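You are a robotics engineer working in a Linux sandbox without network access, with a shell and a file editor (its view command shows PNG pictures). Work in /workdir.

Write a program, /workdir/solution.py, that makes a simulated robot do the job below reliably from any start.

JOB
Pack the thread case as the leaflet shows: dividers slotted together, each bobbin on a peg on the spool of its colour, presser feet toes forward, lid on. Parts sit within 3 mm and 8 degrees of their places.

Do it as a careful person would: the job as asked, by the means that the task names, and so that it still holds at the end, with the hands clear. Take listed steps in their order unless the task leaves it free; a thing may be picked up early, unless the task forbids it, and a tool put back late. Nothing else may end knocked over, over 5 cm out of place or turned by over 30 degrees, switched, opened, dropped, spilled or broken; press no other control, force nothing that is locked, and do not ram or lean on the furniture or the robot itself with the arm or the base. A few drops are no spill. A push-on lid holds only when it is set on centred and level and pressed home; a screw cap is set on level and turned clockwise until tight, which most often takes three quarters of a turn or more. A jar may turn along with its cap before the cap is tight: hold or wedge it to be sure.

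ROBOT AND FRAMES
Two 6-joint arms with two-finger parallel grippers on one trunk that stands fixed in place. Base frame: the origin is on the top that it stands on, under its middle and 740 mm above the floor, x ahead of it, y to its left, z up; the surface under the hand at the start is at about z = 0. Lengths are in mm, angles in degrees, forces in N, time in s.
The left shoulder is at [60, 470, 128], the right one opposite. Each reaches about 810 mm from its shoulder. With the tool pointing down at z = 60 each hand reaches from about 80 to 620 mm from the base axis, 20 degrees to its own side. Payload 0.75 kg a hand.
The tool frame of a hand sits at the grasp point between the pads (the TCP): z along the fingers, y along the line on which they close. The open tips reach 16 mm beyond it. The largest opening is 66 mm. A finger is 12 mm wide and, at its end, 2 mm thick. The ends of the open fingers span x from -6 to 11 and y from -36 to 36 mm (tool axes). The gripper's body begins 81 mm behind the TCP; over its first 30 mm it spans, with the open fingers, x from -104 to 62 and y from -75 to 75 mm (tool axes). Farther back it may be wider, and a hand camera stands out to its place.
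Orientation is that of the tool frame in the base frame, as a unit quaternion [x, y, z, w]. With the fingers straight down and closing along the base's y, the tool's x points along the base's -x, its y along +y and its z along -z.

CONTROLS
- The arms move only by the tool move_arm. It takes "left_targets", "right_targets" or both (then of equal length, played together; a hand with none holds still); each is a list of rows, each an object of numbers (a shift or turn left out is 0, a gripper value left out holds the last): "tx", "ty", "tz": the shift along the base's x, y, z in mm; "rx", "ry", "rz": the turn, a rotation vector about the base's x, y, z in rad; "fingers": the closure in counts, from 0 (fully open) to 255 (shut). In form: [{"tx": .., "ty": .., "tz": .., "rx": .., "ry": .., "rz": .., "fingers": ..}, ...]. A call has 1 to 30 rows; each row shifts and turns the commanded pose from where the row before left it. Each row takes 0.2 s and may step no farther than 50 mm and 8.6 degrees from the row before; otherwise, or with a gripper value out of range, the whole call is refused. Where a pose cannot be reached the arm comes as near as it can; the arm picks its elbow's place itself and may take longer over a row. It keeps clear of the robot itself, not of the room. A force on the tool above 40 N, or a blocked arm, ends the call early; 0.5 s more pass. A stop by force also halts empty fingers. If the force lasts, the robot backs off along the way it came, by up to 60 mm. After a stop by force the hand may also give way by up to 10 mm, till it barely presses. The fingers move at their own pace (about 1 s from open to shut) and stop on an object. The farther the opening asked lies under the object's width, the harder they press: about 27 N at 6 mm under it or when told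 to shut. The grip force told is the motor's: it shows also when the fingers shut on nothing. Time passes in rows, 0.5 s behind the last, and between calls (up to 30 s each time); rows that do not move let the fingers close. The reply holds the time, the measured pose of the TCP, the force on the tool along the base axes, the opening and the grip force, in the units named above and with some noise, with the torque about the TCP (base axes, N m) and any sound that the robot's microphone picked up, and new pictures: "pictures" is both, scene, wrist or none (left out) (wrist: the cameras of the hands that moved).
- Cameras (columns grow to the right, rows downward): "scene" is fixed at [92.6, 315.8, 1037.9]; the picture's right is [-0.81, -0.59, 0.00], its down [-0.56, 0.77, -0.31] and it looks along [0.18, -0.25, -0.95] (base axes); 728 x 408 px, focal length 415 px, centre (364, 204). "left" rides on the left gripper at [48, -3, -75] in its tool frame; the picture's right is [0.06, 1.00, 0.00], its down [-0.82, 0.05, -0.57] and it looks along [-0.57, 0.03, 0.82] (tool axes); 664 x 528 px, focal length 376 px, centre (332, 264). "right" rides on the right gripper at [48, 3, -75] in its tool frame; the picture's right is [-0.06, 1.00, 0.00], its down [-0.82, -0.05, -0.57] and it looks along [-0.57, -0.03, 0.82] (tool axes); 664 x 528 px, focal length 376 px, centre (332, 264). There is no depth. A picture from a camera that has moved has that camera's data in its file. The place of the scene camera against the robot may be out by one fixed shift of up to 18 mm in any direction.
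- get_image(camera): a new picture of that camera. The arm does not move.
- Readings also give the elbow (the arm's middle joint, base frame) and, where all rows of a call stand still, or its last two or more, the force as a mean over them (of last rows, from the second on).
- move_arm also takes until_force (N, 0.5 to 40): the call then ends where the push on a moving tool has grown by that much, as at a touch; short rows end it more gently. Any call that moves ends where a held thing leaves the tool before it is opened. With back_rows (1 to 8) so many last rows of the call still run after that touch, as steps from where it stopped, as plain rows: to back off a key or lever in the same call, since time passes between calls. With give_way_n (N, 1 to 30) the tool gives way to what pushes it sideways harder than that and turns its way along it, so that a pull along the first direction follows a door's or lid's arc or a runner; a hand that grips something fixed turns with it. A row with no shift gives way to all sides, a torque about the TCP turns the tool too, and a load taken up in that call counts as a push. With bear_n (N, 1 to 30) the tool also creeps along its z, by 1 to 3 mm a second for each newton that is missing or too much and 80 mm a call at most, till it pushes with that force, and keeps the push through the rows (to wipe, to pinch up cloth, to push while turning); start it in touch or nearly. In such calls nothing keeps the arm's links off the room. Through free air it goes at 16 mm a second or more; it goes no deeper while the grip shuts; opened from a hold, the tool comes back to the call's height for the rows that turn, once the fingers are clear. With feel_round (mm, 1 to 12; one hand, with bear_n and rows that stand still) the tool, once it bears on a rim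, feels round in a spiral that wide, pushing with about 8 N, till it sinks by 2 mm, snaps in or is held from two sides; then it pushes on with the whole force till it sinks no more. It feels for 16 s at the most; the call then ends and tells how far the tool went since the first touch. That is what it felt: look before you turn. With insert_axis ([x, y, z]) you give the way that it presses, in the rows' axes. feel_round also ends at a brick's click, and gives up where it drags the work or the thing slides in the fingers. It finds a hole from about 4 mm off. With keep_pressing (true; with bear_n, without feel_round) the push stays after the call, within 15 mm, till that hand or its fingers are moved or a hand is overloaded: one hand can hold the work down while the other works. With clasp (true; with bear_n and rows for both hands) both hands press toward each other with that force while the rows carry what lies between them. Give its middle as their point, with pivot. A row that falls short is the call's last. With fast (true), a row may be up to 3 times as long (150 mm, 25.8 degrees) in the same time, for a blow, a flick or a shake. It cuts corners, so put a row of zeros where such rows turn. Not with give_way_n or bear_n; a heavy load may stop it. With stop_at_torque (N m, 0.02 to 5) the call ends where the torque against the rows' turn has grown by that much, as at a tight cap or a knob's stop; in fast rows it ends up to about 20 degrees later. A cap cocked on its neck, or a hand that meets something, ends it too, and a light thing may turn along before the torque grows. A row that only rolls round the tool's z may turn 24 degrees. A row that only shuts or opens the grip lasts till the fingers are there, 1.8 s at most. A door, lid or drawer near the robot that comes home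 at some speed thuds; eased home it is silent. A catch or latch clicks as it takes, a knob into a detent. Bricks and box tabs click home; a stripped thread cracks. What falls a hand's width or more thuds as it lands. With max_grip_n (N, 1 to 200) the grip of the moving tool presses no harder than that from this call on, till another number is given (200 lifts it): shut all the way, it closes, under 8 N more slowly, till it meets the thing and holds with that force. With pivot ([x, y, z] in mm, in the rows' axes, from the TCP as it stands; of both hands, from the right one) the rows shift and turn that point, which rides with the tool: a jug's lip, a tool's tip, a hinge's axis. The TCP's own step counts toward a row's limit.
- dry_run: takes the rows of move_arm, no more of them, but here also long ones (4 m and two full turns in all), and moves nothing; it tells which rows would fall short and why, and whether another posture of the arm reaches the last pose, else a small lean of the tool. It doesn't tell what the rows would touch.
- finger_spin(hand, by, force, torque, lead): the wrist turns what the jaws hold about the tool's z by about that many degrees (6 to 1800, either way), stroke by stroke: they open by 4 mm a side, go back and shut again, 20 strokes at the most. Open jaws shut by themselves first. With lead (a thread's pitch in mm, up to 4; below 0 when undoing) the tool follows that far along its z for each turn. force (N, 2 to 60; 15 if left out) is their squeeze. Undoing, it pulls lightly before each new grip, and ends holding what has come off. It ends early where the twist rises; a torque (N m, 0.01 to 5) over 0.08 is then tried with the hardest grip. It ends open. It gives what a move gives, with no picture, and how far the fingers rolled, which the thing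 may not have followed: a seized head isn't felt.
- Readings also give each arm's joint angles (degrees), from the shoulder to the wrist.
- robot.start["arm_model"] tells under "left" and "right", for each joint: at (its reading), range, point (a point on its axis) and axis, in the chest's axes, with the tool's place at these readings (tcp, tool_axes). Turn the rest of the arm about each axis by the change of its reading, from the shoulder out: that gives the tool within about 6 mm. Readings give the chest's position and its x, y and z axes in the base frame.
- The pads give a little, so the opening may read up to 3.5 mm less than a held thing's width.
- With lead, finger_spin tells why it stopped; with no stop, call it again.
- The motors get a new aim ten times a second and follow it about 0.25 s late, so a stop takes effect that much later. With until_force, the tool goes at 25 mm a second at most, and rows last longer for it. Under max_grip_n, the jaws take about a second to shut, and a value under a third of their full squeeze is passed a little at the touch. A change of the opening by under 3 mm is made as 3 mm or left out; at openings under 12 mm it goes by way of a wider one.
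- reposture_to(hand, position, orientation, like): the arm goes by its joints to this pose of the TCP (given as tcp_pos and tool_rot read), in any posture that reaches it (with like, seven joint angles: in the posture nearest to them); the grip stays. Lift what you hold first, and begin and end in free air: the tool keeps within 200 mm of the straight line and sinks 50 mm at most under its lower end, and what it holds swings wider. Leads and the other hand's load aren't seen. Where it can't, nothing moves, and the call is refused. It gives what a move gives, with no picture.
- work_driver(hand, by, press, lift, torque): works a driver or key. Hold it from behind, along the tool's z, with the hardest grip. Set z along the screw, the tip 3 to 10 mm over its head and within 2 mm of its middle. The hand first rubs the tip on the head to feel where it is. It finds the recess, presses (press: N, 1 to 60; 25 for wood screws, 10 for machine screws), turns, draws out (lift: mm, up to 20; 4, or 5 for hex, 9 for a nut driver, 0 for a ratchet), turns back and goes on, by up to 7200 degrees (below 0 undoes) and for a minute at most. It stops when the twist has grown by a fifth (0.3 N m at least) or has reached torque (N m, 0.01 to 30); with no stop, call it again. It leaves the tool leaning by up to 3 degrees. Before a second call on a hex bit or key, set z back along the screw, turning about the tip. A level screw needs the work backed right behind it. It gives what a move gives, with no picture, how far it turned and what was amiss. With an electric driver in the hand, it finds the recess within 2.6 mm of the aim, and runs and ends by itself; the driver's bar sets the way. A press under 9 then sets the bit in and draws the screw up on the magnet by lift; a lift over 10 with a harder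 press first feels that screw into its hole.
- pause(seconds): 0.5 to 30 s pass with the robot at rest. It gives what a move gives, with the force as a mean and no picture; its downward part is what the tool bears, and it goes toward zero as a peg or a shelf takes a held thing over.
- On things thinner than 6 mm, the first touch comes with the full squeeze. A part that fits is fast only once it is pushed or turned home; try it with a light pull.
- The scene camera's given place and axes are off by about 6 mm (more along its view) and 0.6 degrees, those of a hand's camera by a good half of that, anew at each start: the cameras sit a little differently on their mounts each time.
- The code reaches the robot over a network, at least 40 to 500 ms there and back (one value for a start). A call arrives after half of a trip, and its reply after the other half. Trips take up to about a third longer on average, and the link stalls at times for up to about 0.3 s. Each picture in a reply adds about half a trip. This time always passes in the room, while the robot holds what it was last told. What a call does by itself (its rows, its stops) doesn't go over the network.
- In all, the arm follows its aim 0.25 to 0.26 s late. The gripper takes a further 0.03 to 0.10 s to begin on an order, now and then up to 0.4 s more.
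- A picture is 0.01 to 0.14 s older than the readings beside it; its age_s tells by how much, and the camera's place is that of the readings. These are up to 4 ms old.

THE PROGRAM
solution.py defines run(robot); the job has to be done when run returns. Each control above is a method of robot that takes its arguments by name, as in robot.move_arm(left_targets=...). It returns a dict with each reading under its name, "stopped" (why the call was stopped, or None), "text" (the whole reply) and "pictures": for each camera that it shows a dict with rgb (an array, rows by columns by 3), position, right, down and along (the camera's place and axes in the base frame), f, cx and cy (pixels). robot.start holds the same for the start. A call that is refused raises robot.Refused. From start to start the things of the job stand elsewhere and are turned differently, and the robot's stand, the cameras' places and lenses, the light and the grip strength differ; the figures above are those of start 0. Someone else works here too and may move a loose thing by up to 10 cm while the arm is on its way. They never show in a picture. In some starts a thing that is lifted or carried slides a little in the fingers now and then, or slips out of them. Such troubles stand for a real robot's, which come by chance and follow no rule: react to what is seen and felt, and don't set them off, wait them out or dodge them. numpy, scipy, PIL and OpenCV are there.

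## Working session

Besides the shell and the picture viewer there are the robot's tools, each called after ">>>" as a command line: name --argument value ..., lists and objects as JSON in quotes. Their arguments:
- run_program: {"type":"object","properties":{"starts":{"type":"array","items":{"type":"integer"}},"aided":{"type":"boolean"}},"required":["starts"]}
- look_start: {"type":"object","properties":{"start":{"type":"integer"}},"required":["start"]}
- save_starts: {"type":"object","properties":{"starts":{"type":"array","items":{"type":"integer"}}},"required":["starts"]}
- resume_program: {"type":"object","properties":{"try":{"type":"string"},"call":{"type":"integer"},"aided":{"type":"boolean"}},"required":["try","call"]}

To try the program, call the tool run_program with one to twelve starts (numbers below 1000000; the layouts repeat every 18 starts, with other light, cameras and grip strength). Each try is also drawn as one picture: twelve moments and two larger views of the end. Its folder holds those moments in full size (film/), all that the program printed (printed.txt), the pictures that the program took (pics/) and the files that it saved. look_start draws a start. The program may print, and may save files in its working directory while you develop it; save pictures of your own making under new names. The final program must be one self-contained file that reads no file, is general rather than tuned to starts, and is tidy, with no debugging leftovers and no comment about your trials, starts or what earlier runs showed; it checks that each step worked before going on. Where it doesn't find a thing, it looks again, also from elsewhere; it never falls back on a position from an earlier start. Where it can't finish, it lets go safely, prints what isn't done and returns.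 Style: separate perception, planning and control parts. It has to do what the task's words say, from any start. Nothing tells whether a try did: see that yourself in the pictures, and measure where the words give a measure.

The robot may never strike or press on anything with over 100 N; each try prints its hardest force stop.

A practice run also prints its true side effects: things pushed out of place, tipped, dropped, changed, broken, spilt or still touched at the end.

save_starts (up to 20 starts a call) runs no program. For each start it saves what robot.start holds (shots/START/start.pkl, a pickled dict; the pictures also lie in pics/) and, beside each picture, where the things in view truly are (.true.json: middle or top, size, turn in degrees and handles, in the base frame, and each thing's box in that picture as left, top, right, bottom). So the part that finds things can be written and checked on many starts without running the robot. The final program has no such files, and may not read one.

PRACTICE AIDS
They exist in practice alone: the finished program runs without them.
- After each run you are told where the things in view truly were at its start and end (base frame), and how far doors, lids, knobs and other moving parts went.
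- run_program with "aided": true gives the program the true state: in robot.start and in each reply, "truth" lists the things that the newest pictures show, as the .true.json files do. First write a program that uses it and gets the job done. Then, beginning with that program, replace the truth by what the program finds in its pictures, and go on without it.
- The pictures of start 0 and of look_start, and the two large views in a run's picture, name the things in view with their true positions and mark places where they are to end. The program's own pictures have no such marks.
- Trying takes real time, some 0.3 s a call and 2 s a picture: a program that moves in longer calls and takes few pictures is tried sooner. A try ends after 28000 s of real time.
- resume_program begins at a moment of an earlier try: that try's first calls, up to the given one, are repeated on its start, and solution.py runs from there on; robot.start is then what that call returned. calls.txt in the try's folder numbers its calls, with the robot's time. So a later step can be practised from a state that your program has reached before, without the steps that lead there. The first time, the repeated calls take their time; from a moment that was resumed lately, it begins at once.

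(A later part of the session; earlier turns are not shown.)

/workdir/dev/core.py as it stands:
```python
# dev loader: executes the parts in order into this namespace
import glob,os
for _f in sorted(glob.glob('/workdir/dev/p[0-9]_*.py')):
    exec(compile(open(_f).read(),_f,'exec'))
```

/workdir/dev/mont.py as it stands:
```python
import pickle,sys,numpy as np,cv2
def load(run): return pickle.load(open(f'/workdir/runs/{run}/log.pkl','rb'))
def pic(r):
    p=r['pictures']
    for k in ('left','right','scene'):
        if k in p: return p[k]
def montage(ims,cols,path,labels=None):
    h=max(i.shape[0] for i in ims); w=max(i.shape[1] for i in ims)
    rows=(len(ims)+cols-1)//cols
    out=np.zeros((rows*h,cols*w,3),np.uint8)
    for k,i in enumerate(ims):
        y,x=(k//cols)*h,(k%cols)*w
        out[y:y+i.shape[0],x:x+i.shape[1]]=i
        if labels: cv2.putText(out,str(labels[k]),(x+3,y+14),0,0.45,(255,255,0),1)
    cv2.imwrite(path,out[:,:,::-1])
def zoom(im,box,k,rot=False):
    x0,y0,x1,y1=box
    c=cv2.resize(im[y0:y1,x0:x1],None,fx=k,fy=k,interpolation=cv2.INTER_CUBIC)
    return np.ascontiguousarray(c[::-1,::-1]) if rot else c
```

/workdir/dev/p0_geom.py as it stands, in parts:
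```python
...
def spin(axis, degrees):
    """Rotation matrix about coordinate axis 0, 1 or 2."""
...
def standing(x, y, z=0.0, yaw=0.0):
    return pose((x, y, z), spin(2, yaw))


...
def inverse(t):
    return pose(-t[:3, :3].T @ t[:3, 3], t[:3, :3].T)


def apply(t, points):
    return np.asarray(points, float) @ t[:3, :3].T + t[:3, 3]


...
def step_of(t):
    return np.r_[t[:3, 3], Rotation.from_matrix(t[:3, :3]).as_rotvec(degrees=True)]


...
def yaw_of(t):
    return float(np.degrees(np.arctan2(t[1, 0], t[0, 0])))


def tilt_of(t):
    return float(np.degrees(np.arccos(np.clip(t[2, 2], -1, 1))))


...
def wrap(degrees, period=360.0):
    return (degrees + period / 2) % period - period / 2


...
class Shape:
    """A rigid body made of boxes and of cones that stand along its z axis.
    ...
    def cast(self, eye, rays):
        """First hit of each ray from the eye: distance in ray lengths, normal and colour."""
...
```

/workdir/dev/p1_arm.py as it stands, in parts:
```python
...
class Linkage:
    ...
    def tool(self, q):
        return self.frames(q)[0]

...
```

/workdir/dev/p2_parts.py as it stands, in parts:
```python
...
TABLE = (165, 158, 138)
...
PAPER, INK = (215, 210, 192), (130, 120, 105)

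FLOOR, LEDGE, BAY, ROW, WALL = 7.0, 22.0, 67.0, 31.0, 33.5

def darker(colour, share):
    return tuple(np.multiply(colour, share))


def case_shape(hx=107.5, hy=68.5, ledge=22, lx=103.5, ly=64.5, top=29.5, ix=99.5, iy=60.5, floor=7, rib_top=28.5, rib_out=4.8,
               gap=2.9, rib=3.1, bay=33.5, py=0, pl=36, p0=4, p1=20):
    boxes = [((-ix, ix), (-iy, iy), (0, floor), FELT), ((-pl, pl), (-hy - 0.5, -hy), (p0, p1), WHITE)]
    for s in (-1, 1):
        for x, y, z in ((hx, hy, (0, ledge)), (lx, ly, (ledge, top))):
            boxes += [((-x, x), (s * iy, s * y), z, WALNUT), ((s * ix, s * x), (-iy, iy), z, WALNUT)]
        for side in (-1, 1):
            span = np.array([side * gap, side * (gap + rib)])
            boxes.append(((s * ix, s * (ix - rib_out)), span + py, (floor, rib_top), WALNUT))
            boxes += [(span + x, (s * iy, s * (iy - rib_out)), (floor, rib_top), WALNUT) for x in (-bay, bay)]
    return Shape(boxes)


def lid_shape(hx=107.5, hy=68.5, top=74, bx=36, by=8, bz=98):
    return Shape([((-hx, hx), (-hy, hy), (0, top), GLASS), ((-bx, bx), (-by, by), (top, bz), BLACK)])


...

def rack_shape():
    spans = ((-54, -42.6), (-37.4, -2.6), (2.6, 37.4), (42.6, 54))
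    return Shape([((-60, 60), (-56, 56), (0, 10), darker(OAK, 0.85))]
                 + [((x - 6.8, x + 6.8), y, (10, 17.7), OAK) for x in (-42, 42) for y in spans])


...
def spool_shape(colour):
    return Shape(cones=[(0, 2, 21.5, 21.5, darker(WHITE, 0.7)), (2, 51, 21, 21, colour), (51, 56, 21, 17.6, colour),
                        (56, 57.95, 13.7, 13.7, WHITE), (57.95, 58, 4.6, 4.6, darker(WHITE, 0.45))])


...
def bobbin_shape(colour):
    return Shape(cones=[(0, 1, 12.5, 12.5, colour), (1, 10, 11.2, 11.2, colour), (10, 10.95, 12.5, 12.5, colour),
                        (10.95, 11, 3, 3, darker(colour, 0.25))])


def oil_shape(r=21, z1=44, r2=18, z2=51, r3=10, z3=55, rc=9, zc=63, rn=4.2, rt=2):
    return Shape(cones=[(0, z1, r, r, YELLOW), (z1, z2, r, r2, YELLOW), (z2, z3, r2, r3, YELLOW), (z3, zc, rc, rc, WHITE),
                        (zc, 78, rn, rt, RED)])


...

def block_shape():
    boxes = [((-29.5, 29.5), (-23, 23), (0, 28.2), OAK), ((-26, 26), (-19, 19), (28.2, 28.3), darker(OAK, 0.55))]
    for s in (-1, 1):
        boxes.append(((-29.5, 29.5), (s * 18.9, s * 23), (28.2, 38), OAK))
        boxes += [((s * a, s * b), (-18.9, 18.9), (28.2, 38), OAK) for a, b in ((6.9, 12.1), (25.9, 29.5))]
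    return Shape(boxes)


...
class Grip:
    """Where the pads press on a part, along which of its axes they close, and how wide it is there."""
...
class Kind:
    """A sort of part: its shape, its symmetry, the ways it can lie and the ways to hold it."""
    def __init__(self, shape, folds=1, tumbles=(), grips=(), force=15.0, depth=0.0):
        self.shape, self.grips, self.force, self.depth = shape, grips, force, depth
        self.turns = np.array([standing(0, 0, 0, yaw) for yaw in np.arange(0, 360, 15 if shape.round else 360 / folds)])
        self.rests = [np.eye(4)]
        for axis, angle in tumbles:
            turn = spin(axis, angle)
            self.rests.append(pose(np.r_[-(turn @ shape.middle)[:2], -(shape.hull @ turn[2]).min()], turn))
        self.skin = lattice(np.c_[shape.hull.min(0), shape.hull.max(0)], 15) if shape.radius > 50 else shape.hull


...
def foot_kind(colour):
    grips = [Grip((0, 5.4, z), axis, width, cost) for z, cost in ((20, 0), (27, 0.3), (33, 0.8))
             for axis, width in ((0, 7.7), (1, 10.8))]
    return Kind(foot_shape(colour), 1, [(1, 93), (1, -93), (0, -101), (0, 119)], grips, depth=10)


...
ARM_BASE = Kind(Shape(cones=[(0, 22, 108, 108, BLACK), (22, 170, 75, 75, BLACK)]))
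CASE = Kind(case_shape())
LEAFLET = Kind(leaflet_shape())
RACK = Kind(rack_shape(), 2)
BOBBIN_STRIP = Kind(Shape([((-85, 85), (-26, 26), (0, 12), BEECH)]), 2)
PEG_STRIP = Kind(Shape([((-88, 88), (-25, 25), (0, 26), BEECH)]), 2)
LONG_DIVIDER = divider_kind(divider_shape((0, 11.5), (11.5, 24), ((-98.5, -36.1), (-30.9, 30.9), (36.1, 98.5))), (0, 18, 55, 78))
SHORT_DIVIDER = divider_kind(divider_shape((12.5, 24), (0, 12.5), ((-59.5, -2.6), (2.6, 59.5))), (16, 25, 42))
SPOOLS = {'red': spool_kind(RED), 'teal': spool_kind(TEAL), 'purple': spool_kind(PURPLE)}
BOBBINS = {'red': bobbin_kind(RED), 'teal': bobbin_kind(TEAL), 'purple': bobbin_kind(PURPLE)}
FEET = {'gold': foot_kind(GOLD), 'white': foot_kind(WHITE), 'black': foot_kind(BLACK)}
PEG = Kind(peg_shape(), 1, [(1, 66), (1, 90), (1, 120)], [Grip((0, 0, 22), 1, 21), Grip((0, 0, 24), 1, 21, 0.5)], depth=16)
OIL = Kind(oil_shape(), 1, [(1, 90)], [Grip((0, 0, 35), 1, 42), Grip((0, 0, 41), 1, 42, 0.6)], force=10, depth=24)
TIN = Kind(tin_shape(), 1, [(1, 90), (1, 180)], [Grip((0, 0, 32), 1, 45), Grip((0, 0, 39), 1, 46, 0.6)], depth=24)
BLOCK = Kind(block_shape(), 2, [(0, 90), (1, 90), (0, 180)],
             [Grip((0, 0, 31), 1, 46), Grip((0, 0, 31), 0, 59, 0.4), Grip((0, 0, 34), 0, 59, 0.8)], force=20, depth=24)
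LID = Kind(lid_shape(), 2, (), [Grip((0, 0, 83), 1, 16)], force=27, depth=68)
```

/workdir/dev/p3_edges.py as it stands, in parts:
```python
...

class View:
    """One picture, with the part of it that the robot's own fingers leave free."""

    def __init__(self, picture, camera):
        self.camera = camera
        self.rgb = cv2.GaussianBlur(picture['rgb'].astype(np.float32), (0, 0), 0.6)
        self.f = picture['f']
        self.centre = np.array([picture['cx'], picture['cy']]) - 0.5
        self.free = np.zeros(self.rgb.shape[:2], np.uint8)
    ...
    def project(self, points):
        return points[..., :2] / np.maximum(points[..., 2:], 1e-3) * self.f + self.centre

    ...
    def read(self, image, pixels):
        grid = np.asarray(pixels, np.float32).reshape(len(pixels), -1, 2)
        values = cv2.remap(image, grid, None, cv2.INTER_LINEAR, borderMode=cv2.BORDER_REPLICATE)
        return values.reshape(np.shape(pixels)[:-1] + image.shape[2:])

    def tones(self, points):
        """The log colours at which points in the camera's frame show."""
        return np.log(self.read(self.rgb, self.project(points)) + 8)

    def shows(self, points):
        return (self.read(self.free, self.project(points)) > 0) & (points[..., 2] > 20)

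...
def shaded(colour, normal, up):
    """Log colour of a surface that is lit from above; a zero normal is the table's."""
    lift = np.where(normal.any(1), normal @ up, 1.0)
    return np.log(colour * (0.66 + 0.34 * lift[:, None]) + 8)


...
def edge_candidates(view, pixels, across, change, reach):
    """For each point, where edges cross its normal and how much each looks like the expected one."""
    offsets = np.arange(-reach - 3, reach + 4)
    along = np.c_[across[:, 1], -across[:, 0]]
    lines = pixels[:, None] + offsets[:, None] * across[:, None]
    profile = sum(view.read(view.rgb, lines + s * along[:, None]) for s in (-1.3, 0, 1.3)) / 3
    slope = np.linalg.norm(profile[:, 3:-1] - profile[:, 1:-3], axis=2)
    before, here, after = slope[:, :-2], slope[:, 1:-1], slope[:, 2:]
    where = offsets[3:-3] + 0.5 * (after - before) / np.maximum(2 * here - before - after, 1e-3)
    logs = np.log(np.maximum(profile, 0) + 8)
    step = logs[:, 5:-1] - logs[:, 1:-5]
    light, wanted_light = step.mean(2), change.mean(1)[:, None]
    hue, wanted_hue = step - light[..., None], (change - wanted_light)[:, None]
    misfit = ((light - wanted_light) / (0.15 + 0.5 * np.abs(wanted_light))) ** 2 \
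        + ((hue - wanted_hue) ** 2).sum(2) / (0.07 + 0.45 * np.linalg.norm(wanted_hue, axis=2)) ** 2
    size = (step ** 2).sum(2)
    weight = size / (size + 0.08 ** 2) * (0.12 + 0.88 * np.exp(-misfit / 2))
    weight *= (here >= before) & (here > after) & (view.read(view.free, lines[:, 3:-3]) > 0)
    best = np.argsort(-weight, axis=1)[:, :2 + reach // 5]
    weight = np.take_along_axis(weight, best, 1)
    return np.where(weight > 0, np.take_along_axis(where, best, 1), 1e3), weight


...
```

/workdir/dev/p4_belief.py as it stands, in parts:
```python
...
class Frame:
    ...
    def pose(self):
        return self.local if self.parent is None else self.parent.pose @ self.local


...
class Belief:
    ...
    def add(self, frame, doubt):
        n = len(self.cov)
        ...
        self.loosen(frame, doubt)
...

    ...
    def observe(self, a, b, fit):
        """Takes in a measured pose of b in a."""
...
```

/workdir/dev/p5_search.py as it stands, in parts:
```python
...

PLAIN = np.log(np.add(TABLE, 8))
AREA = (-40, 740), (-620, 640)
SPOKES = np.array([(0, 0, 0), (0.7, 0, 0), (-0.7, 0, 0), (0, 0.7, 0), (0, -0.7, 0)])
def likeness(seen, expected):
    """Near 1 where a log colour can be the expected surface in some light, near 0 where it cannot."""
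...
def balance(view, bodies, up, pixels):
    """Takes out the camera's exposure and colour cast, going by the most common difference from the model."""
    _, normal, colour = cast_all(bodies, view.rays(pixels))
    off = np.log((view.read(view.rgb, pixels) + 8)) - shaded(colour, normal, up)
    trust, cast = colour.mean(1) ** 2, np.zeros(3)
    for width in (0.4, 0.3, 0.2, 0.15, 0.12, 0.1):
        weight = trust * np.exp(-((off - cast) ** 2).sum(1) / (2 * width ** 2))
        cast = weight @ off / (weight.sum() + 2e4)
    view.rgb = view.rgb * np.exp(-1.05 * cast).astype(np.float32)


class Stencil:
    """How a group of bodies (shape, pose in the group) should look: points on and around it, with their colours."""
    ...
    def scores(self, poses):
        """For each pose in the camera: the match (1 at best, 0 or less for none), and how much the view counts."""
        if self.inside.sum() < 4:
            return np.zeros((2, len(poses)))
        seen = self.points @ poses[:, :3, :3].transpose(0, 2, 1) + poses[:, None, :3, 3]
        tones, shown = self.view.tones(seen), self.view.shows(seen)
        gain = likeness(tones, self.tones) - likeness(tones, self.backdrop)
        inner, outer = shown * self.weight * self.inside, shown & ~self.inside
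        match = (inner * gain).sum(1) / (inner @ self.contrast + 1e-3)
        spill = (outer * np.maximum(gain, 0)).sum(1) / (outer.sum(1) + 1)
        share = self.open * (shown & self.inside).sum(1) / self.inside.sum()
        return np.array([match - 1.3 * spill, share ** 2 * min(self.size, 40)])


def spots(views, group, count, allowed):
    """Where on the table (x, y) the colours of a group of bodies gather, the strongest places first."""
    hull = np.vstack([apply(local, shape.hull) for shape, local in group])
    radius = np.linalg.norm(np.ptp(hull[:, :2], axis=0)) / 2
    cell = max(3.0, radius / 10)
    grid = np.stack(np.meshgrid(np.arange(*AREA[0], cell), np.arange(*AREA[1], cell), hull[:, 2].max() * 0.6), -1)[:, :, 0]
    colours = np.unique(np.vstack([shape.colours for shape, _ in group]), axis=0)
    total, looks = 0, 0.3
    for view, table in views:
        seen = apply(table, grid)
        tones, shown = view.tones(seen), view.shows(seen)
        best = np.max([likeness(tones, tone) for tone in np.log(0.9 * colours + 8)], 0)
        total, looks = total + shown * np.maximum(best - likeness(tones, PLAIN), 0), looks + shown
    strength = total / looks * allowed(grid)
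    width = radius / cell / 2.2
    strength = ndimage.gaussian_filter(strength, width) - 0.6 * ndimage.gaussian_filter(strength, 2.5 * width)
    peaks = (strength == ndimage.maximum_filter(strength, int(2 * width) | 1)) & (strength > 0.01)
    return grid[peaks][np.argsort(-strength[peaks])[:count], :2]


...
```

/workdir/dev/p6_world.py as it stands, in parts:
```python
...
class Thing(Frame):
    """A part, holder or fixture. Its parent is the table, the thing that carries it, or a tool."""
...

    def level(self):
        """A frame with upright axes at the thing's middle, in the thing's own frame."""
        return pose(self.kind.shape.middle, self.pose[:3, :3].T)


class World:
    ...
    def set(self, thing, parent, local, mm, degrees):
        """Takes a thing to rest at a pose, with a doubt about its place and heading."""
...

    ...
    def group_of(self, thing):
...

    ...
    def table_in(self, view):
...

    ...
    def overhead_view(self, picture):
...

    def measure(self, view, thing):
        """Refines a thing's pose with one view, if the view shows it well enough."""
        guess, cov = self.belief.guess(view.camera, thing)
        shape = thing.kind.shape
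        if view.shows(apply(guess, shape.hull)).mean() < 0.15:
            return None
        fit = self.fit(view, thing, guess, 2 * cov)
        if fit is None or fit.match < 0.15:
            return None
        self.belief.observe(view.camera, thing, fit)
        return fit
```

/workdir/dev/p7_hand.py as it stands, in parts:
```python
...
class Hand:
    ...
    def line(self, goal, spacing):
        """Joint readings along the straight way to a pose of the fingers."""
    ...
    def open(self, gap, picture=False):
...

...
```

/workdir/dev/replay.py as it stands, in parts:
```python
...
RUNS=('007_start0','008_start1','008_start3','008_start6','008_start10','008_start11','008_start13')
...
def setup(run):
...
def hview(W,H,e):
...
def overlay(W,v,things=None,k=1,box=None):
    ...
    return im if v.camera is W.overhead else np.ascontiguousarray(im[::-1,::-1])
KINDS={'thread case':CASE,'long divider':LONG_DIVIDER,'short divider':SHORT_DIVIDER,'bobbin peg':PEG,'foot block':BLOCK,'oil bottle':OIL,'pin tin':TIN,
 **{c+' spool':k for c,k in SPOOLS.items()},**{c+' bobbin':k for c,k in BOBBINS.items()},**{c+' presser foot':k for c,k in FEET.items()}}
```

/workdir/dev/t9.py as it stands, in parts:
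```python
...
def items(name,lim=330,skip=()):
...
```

```bash
cd /workdir/dev; python - <<'E'
s=open('p2_parts.py').read()
a=s.index('TABLE ='); b=s.index('FLOOR, LEDGE')
s=s[:a]+'''TABLE, PAPER, INK = (165, 158, 138), (218, 212, 196), (132, 125, 110)
WHITE, STEEL, BLACK, GOLD = (207, 204, 192), (192, 187, 174), (48, 48, 46), (172, 128, 45)
RED, TEAL, PURPLE = (162, 45, 47), (44, 124, 116), (108, 65, 128)
YELLOW, BLUE, SILVER, GLASS = (207, 189, 124), (66, 88, 128), (205, 204, 198), (140, 140, 123)
BEECH, OAK, WALNUT, FELT = (165, 137, 97), (143, 116, 82), (90, 67, 50), (58, 64, 59)

'''+s[b:]
a=s.index('def case_shape'); b=s.index('def rack_shape')
s=s[:a]+'''def case_shape():
    """The label is on the front wall, at -y."""
    boxes = [((-99.5, 99.5), (-60.5, 60.5), (0, FLOOR), FELT), ((-36, 36), (-69, -68.5), (4, 20), WHITE)]
    for s in (-1, 1):
        for x, y, z in ((107.5, 68.5, (0, LEDGE)), (103.5, 64.5, (LEDGE, 29.5))):
            boxes += [((-x, x), (s * 60.5, s * y), z, WALNUT), ((s * 99.5, s * x), (-60.5, 60.5), z, WALNUT)]
        for rib in np.array([(-6, -2.9), (2.9, 6)]):
            boxes.append(((s * 99.5, s * 94.7), rib, (FLOOR, 28.5), WALNUT))
            boxes += [(rib + x, (s * 60.5, s * 55.7), (FLOOR, 28.5), WALNUT) for x in (-WALL, WALL)]
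    return Shape(boxes)


def leaflet_shape():
    """The leaning board with its pictures; it faces -y."""
    slant = pose(rotation=spin(0, -30))
    boxes = [((-210, 210), (0, 3), (z, z + 38.1), PAPER, slant) for z in np.arange(8) * 38.1]
    prints = [((-188, -118), (203, 235), FELT), ((-65, 12), (25, 65), darker(INK, 0.7)), ((73, 180), (13, 81), darker(INK, 0.8))]
    prints += [((x - 34, x + 34), (203, 233), INK) for x in (-52, 48, 150)]
    prints += [((x - 33, x + 33), (110, 140), INK) for x in (-153, -52, 48, 150)]
    return Shape(boxes + [(x, (-0.1, 0), z, colour, slant) for x, z, colour in prints])


'''+s[b:]
s=s.replace("darker(OAK, 0.85))]","darker(OAK, 0.75))]").replace("(10, 17.7), OAK)","(10, 17.7), darker(OAK, 0.85))")
s=s.replace("darker(WHITE, 0.45))])","darker(WHITE, 0.33))])").replace("darker(colour, 0.25))])","darker(colour, 0.4))])").replace("darker(OAK, 0.55))]","darker(OAK, 0.66))]")
a=s.index('def oil_shape'); b=s.index('def block_shape')
s=s[:a]+'''def oil_shape():
    return Shape(cones=[(0, 46, 20.8, 20.8, YELLOW), (46, 50.5, 20.8, 18.6, YELLOW), (50.5, 55.4, 18.6, 9.4, YELLOW),
                        (55.4, 63.7, 9.5, 9.5, WHITE), (63.7, 78, 4.3, 2, RED)])


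def tin_shape():
    return Shape(cones=[(0, 35.7, 22.6, 22.6, BLUE), (35.7, 45, 22.6, 22.6, SILVER)])


'''+s[b:]
s=s.replace("(0, 12), BEECH)]), 2)","(0, 16), darker(OAK, 0.93))]), 2)").replace("(-85, 85), (-26, 26)","(-83, 83), (-25.5, 25.5)")
s=s.replace("((-88, 88), (-25, 25), (0, 26), BEECH)","((-82.5, 82.5), (-25.5, 25.5), (0, 26), OAK)")
s=s.replace("'white': foot_kind(WHITE)","'white': foot_kind(STEEL)")
s=s.replace("LID = Kind(lid_shape(), 2, (), [Grip((0, 0, 83), 1, 16)], force=27, depth=68)",
"""HANDLE = ((-36, 36), (-7, 7), (73, 97.7), BLACK)
LID = Kind(Shape([((-107.8, 107.8), (-68.6, 68.6), (0, 73), GLASS), HANDLE]), 2, (), [Grip((0, 0, 83), 1, 14)], force=27, depth=68)
LID.mark = Shape([HANDLE])

RACK_SLOTS = [standing(0, y, 10) for y in (-40, 0, 40)]
RACK.load = [(kind.shape, slot) for kind, slot in zip((SHORT_DIVIDER, SHORT_DIVIDER, LONG_DIVIDER), RACK_SLOTS)]
SEATS = [(RACK, RACK_SLOTS, (LONG_DIVIDER, SHORT_DIVIDER)),
         (BOBBIN_STRIP, [standing(x, 0, 24) for x in (-58, 0, 58)], tuple(BOBBINS.values())),
         (PEG_STRIP, [standing(x, 0, 10) for x in (-56, 0, 56)], (PEG,))]""")
s=s.replace("        self.rests = [np.eye(4)]\n","        self.mark, self.load, self.rests = shape, [], [np.eye(4)]\n")
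s=s.replace("CASE = Kind(case_shape())","CASE = Kind(case_shape())")
open('p2_parts.py','w').write(s)

s=open('p3_edges.py').read()
s=s.replace("class View:",'''def tone_of(colour):
    """Colours are compared as logarithms, in which a change of light is a shift."""
    return np.log(np.maximum(colour, 0) + 14)


class View:''')
s=s.replace("np.log(self.read(self.rgb, self.project(points)) + 8)","tone_of(self.read(self.rgb, self.project(points)))")
s=s.replace("np.log(colour * (0.66 + 0.34 * lift[:, None]) + 8)","tone_of(colour * (0.63 + 0.37 * np.maximum(lift[:, None], -0.3)))")
s=s.replace("logs = np.log(np.maximum(profile, 0) + 8)","logs = tone_of(profile)")
open('p3_edges.py','w').write(s)

s=open('p5_search.py').read()
s=s.replace("np.log(np.add(TABLE, 8))","tone_of(TABLE)").replace("np.log((view.read(view.rgb, pixels) + 8))","tone_of(view.read(view.rgb, pixels))").replace("-1.05 * cast","-1.09 * cast")
s=s.replace("match = (inner * gain).sum(1) / (inner @ self.contrast + 1e-3)","match = (inner * (alike - np.maximum(plain, 0.15))).sum(1) / (inner @ np.minimum(self.contrast, 0.85) + 1e-3)")
s=s.replace("gain = likeness(tones, self.tones) - likeness(tones, self.backdrop)","alike, plain = likeness(tones, self.tones), likeness(tones, self.backdrop)")
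s=s.replace("np.maximum(gain, 0)","np.maximum(alike - plain, 0)")
a=s.index('def spots'); 
s=s[:a]+'''def spots(views, mark, count, allowed):
    """Where on the table (x, y) the colours of a shape gather, the strongest places first."""
    radius = np.linalg.norm(np.ptp(mark.hull[:, :2], axis=0)) / 2
    cell, height = max(3.0, radius / 10), 0.75 * mark.middle[2] + 0.25 * mark.height
    grid = np.stack(np.meshgrid(np.arange(*AREA[0], cell), np.arange(*AREA[1], cell), height), -1)[:, :, 0]
    total, looks = np.zeros(grid.shape[:2]), np.full(grid.shape[:2], 0.3)
    for view, table in views:
        seen = apply(table, grid)
        shown = view.shows(seen)
        if shown.any():
            tones = view.tones(seen)[shown]
            best = np.max([likeness(tones, tone) for tone in tone_of(0.9 * np.unique(mark.colours, axis=0))], 0)
            total[shown] += np.maximum(best - likeness(tones, PLAIN), 0)
            looks += shown
    strength = total / looks * allowed(grid)
    width = radius / cell / 2.2
    strength = ndimage.gaussian_filter(strength, width) - 0.6 * ndimage.gaussian_filter(strength, 2.5 * width)
    peaks = (strength == ndimage.maximum_filter(strength, int(2 * width) | 1)) & (strength > 0.005)
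    return grid[peaks][np.argsort(-strength[peaks])[:count], :2]


def slide(views, group, start, reach, yaws, others):
    """The best match of a group near a pose on the table, shifted within a reach and turned near the given yaws."""
    radius = max(np.linalg.norm(apply(local, shape.hull)[:, :2], axis=1).max() for shape, local in group)
    middle = apply(start @ group[0][1], group[0][0].middle)
    worth = [view.shows(apply(table, middle + radius * SPOKES)).mean() ** 2 * view.f / np.linalg.norm(apply(table, middle))
             for view, table in views]
    views = [views[i] for i in np.argsort(worth)[::-1][:4] if worth[i] > 0.02]
    if not views:
        return -1, start

    def refine(t, rounds, count, among):
        stencils = [(Stencil(view, group, table @ t, table[:3, 2], [(shape, table @ at) for shape, at in among], count), table)
                    for view, table in views]
        for span, ticks, turn in rounds:
            shifts = np.linspace(-span, span, ticks)
            moves = [standing(x, y, 0, yaw) for x in shifts for y in shifts for yaw in np.unique([-turn, 0, turn])]
            poses = t @ np.array(moves)
            match, weight = np.transpose([stencil.scores(table @ poses) for stencil, table in stencils], (1, 0, 2))
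            merit = (match * weight).sum(0) / (weight.sum(0) + 2)
            score, t = merit.max(), poses[merit.argmax()]
        return score, t

    fine, turn = np.clip(radius / 6, 2.5, 14), 0 if len(group) == 1 and group[0][0].round and tilt_of(group[0][1]) < 1 else 7
    coarse = [(reach, int(reach / fine) * 2 + 3, 0), (fine / 2, 3, turn)]
    found = sorted((refine(start @ standing(0, 0, 0, yaw), coarse, 80 + 2 * radius, ()) for yaw in yaws), key=lambda each: -each[0])
    close = [(fine / share, 3, turn * 2 / share) for share in (2, 3, 5)]
    found = [refine(t, close, 400, ())[1] for _, t in found[:2]]
    return max((refine(t, [(fine / 8, 3, turn / 4)], 400, others) for t in found), key=lambda each: each[0])
'''
open('p5_search.py','w').write(s)

s=open('p6_world.py').read()
a=s.index('    def measure(')
s=s[:a]+'''    def on_table(self, but=()):
        """Shape and pose on the table of each thing; glass hides nothing."""
        base = inverse(self.table.pose)
        return [(thing.kind.shape, base @ thing.pose) for thing in self.things if thing not in but and thing.kind is not LID]

    def appearance(self, thing, footing):
        """The thing and what it carries, as bodies in a frame."""
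        return [(other.kind.shape, inverse(footing) @ other.pose) for other in self.group_of(thing)]

    def measure(self, view, thing):
        """Refines a thing's pose with one view. Gives the colours' match, or None if too little of it shows."""
        guess, cov = self.belief.guess(view.camera, thing)
        if view.shows(apply(guess, thing.kind.shape.hull)).mean() < 0.1:
            return None
        doubt = np.sqrt(np.trace(cov[:3, :3]) / 2)
        if doubt > 6 and thing.rides_on_table():
            table = self.table_in(view)
            now = inverse(self.table.pose) @ thing.pose
            footing = standing(*now[:2, 3])
            _, found = slide([(view, table)], self.appearance(thing, self.table.pose @ footing), footing, 2.5 * doubt, [0], ())
            guess = table @ found @ inverse(footing) @ now
        fit = self.fit(view, thing, guess, 2 * cov)
        if fit is None:
            return None
        match, weight = self.match(view, thing, fit.pose)
        if fit.match > 0.15 and match > 0.1:
            self.belief.observe(view.camera, thing, fit)
        self.last = fit.match, match, weight
        return match if weight > 1 else None

    def support(self, xy):
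        """The thing under a point of the table, and the height of its top there."""
        best = self.table, 0.0
        for thing in self.things:
            if thing.kind in (CASE, RACK, BOBBIN_STRIP, PEG_STRIP):
                t = inverse(thing.pose) @ self.table.pose
                height = 200 - thing.kind.shape.cast(apply(t, (*xy, 200)), -t[None, :3, 2])[0][0]
                best = (thing, height) if height > best[1] else best
        return best

    def vacant(self, grid, kind):
        """Which points of the table are not taken by a known thing."""
        free = np.ones(grid.shape[:2], bool)
        for thing in self.things:
            hull = thing.kind.shape.hull
            if thing.kind is not CASE or kind.shape.radius > 50:
                local = apply(inverse(thing.pose) @ self.table.pose, grid)[..., :2]
                inside = (np.linalg.norm(local, axis=-1) < hull[:, 0].max() + 2 if thing.kind.shape.round
                          else ((local > hull[:, :2].min(0) - 2) & (local < hull[:, :2].max(0) + 2)).all(-1))
                free &= ~inside
        return free

    def sightings(self, kind, views, rests, load=(), within=lambda grid: True):
        """Where a thing of this kind may be, as (match, parent, pose on the table), the best first."""
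        views, others, found = [(view, self.table_in(view)) for view in views], self.on_table(), []
        for holder in self.things:
            for _, seats, _ in (entry for entry in SEATS if entry[0] is holder.kind and kind in entry[2]):
                for seat in seats:
                    start = inverse(self.table.pose) @ holder.pose @ seat
                    if all(np.linalg.norm(t[:3, 3] - start[:3, 3]) > 8 for _, t in others):
                        match, t = slide(views, [(kind.shape, np.eye(4))], start, 2, [0], others)
                        found.append((match + 0.1, holder, t))
        for xy in spots(views, kind.mark, 8, lambda grid: self.vacant(grid, kind) & within(grid)) if rests else ():
            parent, height = self.support(xy)
            for rest in rests:
                upright = tilt_of(rest) < 1
                period = 360 if load or not upright else 1 if kind.shape.round else 360 / len(kind.turns)
                group = [(shape, rest @ local) for shape, local in [(kind.shape, np.eye(4)), *load]]
                reach = 0.4 * kind.mark.radius + 2
                match, t = slide(views, group, standing(*xy, height), reach, np.arange(0, period, 20), others)
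                found.append((match - 0.05 * (not upright), parent, t @ rest))
        return sorted(found, key=lambda each: -each[0])

    def adopt(self, thing, parent, t, views):
        """Takes a sighting for true and refines it with the views, the nearest first."""
        self.set(thing, parent, inverse(parent.pose) @ self.table.pose @ t, 2 + thing.kind.shape.radius / 40, 5)
        for view in sorted(views, key=lambda view: np.linalg.norm(view.camera.pose[:3, 3] - thing.pose[:3, 3]))[:6]:
            self.measure(view, thing)
'''
s=s.replace('''    def level(self):''','''    def rides_on_table(self):
        return self.parent.rides_on_table() if isinstance(self.parent, Thing) else not isinstance(self.parent, Tool)

    def level(self):''')
open('p6_world.py','w').write(s)
E
cat > t10.py <<'E'
from replay import *
OUT=[]
KIT=[('leaflet',LEAFLET),('rack',RACK),('pstrip',PEG_STRIP),('bstrip',BOBBIN_STRIP),*[(c+' spool',k) for c,k in SPOOLS.items()],('lid',LID),('foot block',BLOCK),('oil bottle',OIL),('tin',TIN),
 ('long divider',LONG_DIVIDER),('short divider',SHORT_DIVIDER),('short divider',SHORT_DIVIDER),*[(c+' bobbin',k) for c,k in BOBBINS.items()],*[(c+' presser foot',k) for c,k in FEET.items()],*[('bobbin peg',PEG)]*3]
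for run in [RUNS[int(a)] for a in sys.argv[1:]]:
    t0=time.time(); W,H,LOG=setup(run); sv=W.overhead_view(LOG[0]['picture']); views=[sv]
    case=Thing('thread case',CASE); f=W.sightings(CASE,views,CASE.rests); 
    tr=LOG[0]['truth'][0]; t=f[0][2]
    if abs(wrap(yaw_of(t)-tr['yaw']))>90: t=t@standing(0,0,0,180)
    W.set(case,W.table,t,20,4); W.measure(sv,case); line=[]
    for i in (6,5,14,13,1,2,3,4,9,10,11,12):
        v=hview(W,H,LOG[i]); views.append(v); W.last=None; W.measure(v,case)
        if i in (6,5,14,13): line.append(np.array(W.last or (0,0))[:2])
    print(run,'%.2f/%.2f'%(f[0][0],f[1][0]),*line); line=[]
    for name,kind in KIT:
        th=Thing(name,kind)
        if kind is LEAFLET: m,t=slide([(v,W.table_in(v)) for v in views],[(kind.shape,np.eye(4))],standing(560,0,0,-90),200,[0],()); f=[(m,W.table,t)]
        else: f=W.sightings(kind,views,kind.rests if kind is PEG else [] if 'divider' in name else kind.rests[:1],kind.load)
        W.adopt(th,f[0][1],f[0][2],views)
        sec=[g[0] for g in f if np.linalg.norm(g[2][:3,3]-f[0][2][:3,3])>20]+[0]
        c=apply(th.pose,kind.shape.middle); off=case.pose[:2,3]-tr['centre'][:2]
        e=[np.linalg.norm(c[:2]-off-t['centre'][:2]) for t in LOG[0]['truth'] if t['name']==name]
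        line.append('%s %d/%d%s'%(name.replace('presser ','').replace('divider','d').replace('bobbin','b').replace('spool','s'),f[0][0]*100,sec[0]*100,' e%.0f'%min(e) if e else ' @%d,%d'%tuple(c[:2])))
    print('  ',', '.join(line),'t=%d'%(time.time()-t0),flush=True)
    for h in W.hands: h.robot=None
    pickle.dump((W,views),open(f'/tmp/w_{run}.pkl','wb'))
E
export OMP_NUM_THREADS=1 OPENBLAS_NUM_THREADS=1; (python t10.py 0 1 2 3 > /tmp/o1 2>&1 & python t10.py 4 5 6 > /tmp/o2 2>&1; wait); cat /tmp/o1 /tmp/o2
```

```text
007_start0 0.79/0.43 [0.34 0.75] [0.53 0.71] [0.33 0.77] [0.48 0.78]
   leaflet 44/0 @648,40, rack 74/7 @413,369, pstrip 68/51 @498,44, bstrip 55/7 @293,333, red s 52/1 e8, teal s 1/1 e793, purple s 5/-1 e796, lid 44/19 @471,-239, foot block 64/5 e2, oil bottle 44/-5 @326,-141, tin 36/3 @201,-35, long d 82/8 e2, short d 87/73 e2, short d 74/0 e2, red b 61/-17 e2, teal b 37/12 e2, purple b 54/11 e2, gold foot 32/-23 e0, white foot 24/4 e351, black foot 12/10 @513,-420, b peg 40/40 e130, b peg 40/36 e402, b peg 36/32 e336 t=68
008_start1 0.77/0.42 [0.35 0.68] [0 0] [0.51 0.71] [0 0]
   leaflet 38/0 @646,-39, rack 60/30 @479,230, pstrip 64/46 @496,-45, bstrip 50/18 @158,163, red s 46/-2 e2, teal s 57/-1 e3, purple s 58/-2 e1, lid 30/11 @471,-327, foot block 69/21 e3, oil bottle 50/-10 @238,-308, tin 31/-5 @321,-150, long d 70/-17 e3, short d 70/-21 e3, short d -23/0 e3, red b 67/-5 e1, teal b 37/-3 e2, purple b 50/-3 e1, gold foot 35/0 e5, white foot 14/5 e291, black foot 19/19 @468,-533, b peg 52/37 e4, b peg 37/29 e388, b peg 25/19 e4 t=68
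008_start3 0.73/0.16 [0.37 0.67] [0.56 0.54] [0.4  0.71] [0.52 0.63]
   leaflet 48/0 @645,41, rack 70/13 @478,329, pstrip 53/52 @147,242, bstrip 34/2 @497,61, red s 54/0 e3, teal s 51/1 e1, purple s 57/2 e2, lid 37/7 @480,-227, foot block 64/18 e2, oil bottle 54/-8 @194,-41, tin 44/-7 @196,53, long d 65/32 e2, short d 62/-39 e2, short d 12/0 e13, red b -17/-41 e408, teal b 0/-11 e283, purple b 0/-2 e334, gold foot 33/17 e1, white foot 22/20 e516, black foot 12/12 @354,-449, b peg 50/48 e727, b peg 48/44 e628, b peg 30/27 e2 t=58
008_start6 0.76/0.30 [0.31 0.57] [0.5 0.8] [0.37 0.71] [0.55 0.7 ]
   leaflet 38/0 @646,-38, rack 77/35 @447,242, pstrip 69/51 @493,-51, bstrip 57/18 @261,251, red s 50/-3 e1, teal s -2/-5 e751, purple s 48/-3 e3, lid 41/14 @556,-387, foot block 76/27 e1, oil bottle 46/-4 @298,-393, tin 63/0 @154,-358, long d 83/-28 e1, short d 85/77 e1, short d 77/0 e1, red b 59/-5 e8, teal b 38/-3 e2, purple b 54/-3 e2, gold foot 37/0 e4, white foot 13/1 e453, black foot 20/19 @521,-520, b peg 50/43 e216, b peg 42/40 e1, b peg 40/36 e350 t=61
008_start10 0.76/0.37 [0.33 0.43] [0 0] [0.46 0.77] [0 0]
   leaflet 37/0 @651,-54, rack 29/29 @474,213, pstrip 62/18 @499,-63, bstrip 21/16 @232,657, red s 0/-2 e13, teal s 8/-2 e15, purple s 19/0 e21, lid 55/21 @464,-341, foot block 74/24 e5, oil bottle 58/-10 @402,-180, tin 47/-6 @246,-244, long d 12/-6 e37, short d -17/-40 e34, short d -26/-40 e33, red b 0/-1 e466, teal b 2/-1 e12, purple b 3/-3 e18, gold foot 18/0 e4, white foot 16/11 e336, black foot 21/20 @521,-523, b peg 1/0 e217, b peg 0/0 e377, b peg 0/0 e118 t=65
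008_start11 0.74/0.16 [0.38 0.57] [0.52 0.81] [0.32 0.82] [0 0]
   leaflet 39/0 @581,-51, rack 78/22 @403,225, pstrip 65/50 @443,-54, bstrip 60/10 @192,195, red s 44/0 e8, teal s 57/0 e1, purple s 38/-1 e0, lid 41/39 @185,-557, foot block 79/18 e3, oil bottle 53/3 @298,-289, tin 39/0 @16,-292, long d 66/-30 e4, short d 59/50 e50, short d 60/50 e52, red b 66/0 e2, teal b 41/0 e2, purple b 57/0 e2, gold foot 53/0 e4, white foot 23/13 @508,-246, black foot 25/21 e170, b peg 43/37 e668, b peg 36/19 e668, b peg 19/15 e1 t=62
008_start13 0.75/0.28 [0.35 0.7 ] [0.51 0.74] [0.52 0.82] [0.34 0.61]
   leaflet 34/0 @644,57, rack 79/19 @416,360, pstrip 73/53 @489,53, bstrip 57/5 @285,291, red s 62/0 e3, teal s 45/-1 e6, purple s 0/-1 e938, lid 41/25 @522,-281, foot block 81/-5 e3, oil bottle 42/-7 @112,-201, tin 25/0 @350,-308, long d 79/-16 e3, short d 89/-32 e3, short d -32/0 e18, red b 64/-19 e1, teal b 40/-4 e3, purple b 56/9 e2, gold foot 44/3 e2, white foot 20/11 e540, black foot 15/13 @468,-451, b peg 39/34 e381, b peg 34/31 e486, b peg 46/31 e485 t=60
```

```bash
cd /workdir/dev; cat > t11.py <<'E'
from replay import *
ims=[]
for run in ('007_start0','008_start10'):
    W,views=pickle.load(open(f'/tmp/w_{run}.pkl','rb'))
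    ims.append(overlay(W,views[0],k=1.25)[:,50:850])
    ims.append(overlay(W,views[6],k=1)[20:])
    print([(t.name,*t.pose[:2,3].round().astype(int).tolist()) for t in W.things[-6:]])
    for h in W.hands: print(h.tool.errors[:6])
    print(step_of(W.table.pose))
montage(ims,2,'/workdir/v/a.png')
E
python t11.py
```

```text
[('gold presser foot', 463, -86), ('white presser foot', 135, 163), ('black presser foot', 514, -420), ('bobbin peg', 130, 179), ('bobbin peg', 487, -564), ('bobbin peg', 372, -532)]
[ 0.29  0.03 -0.79 -0.09 -1.34  4.37]
[ 0.01 -0.18 -1.05 -0.79 -0.7  -0.73]
[-0.   -0.    1.22 -0.   -0.02  0.  ]
[('gold presser foot', 566, -313), ('white presser foot', 579, -611), ('black presser foot', 521, -523), ('bobbin peg', 168, 185), ('bobbin peg', 263, -249), ('bobbin peg', 726, 87)]
[ 0.6  -0.94  1.6  -2.98 -3.71 -2.32]
[-1.52 -1.34  0.88  2.16 -1.27 -2.68]
[ 0.   -0.    1.41 -0.05  0.06 -0.  ]
```

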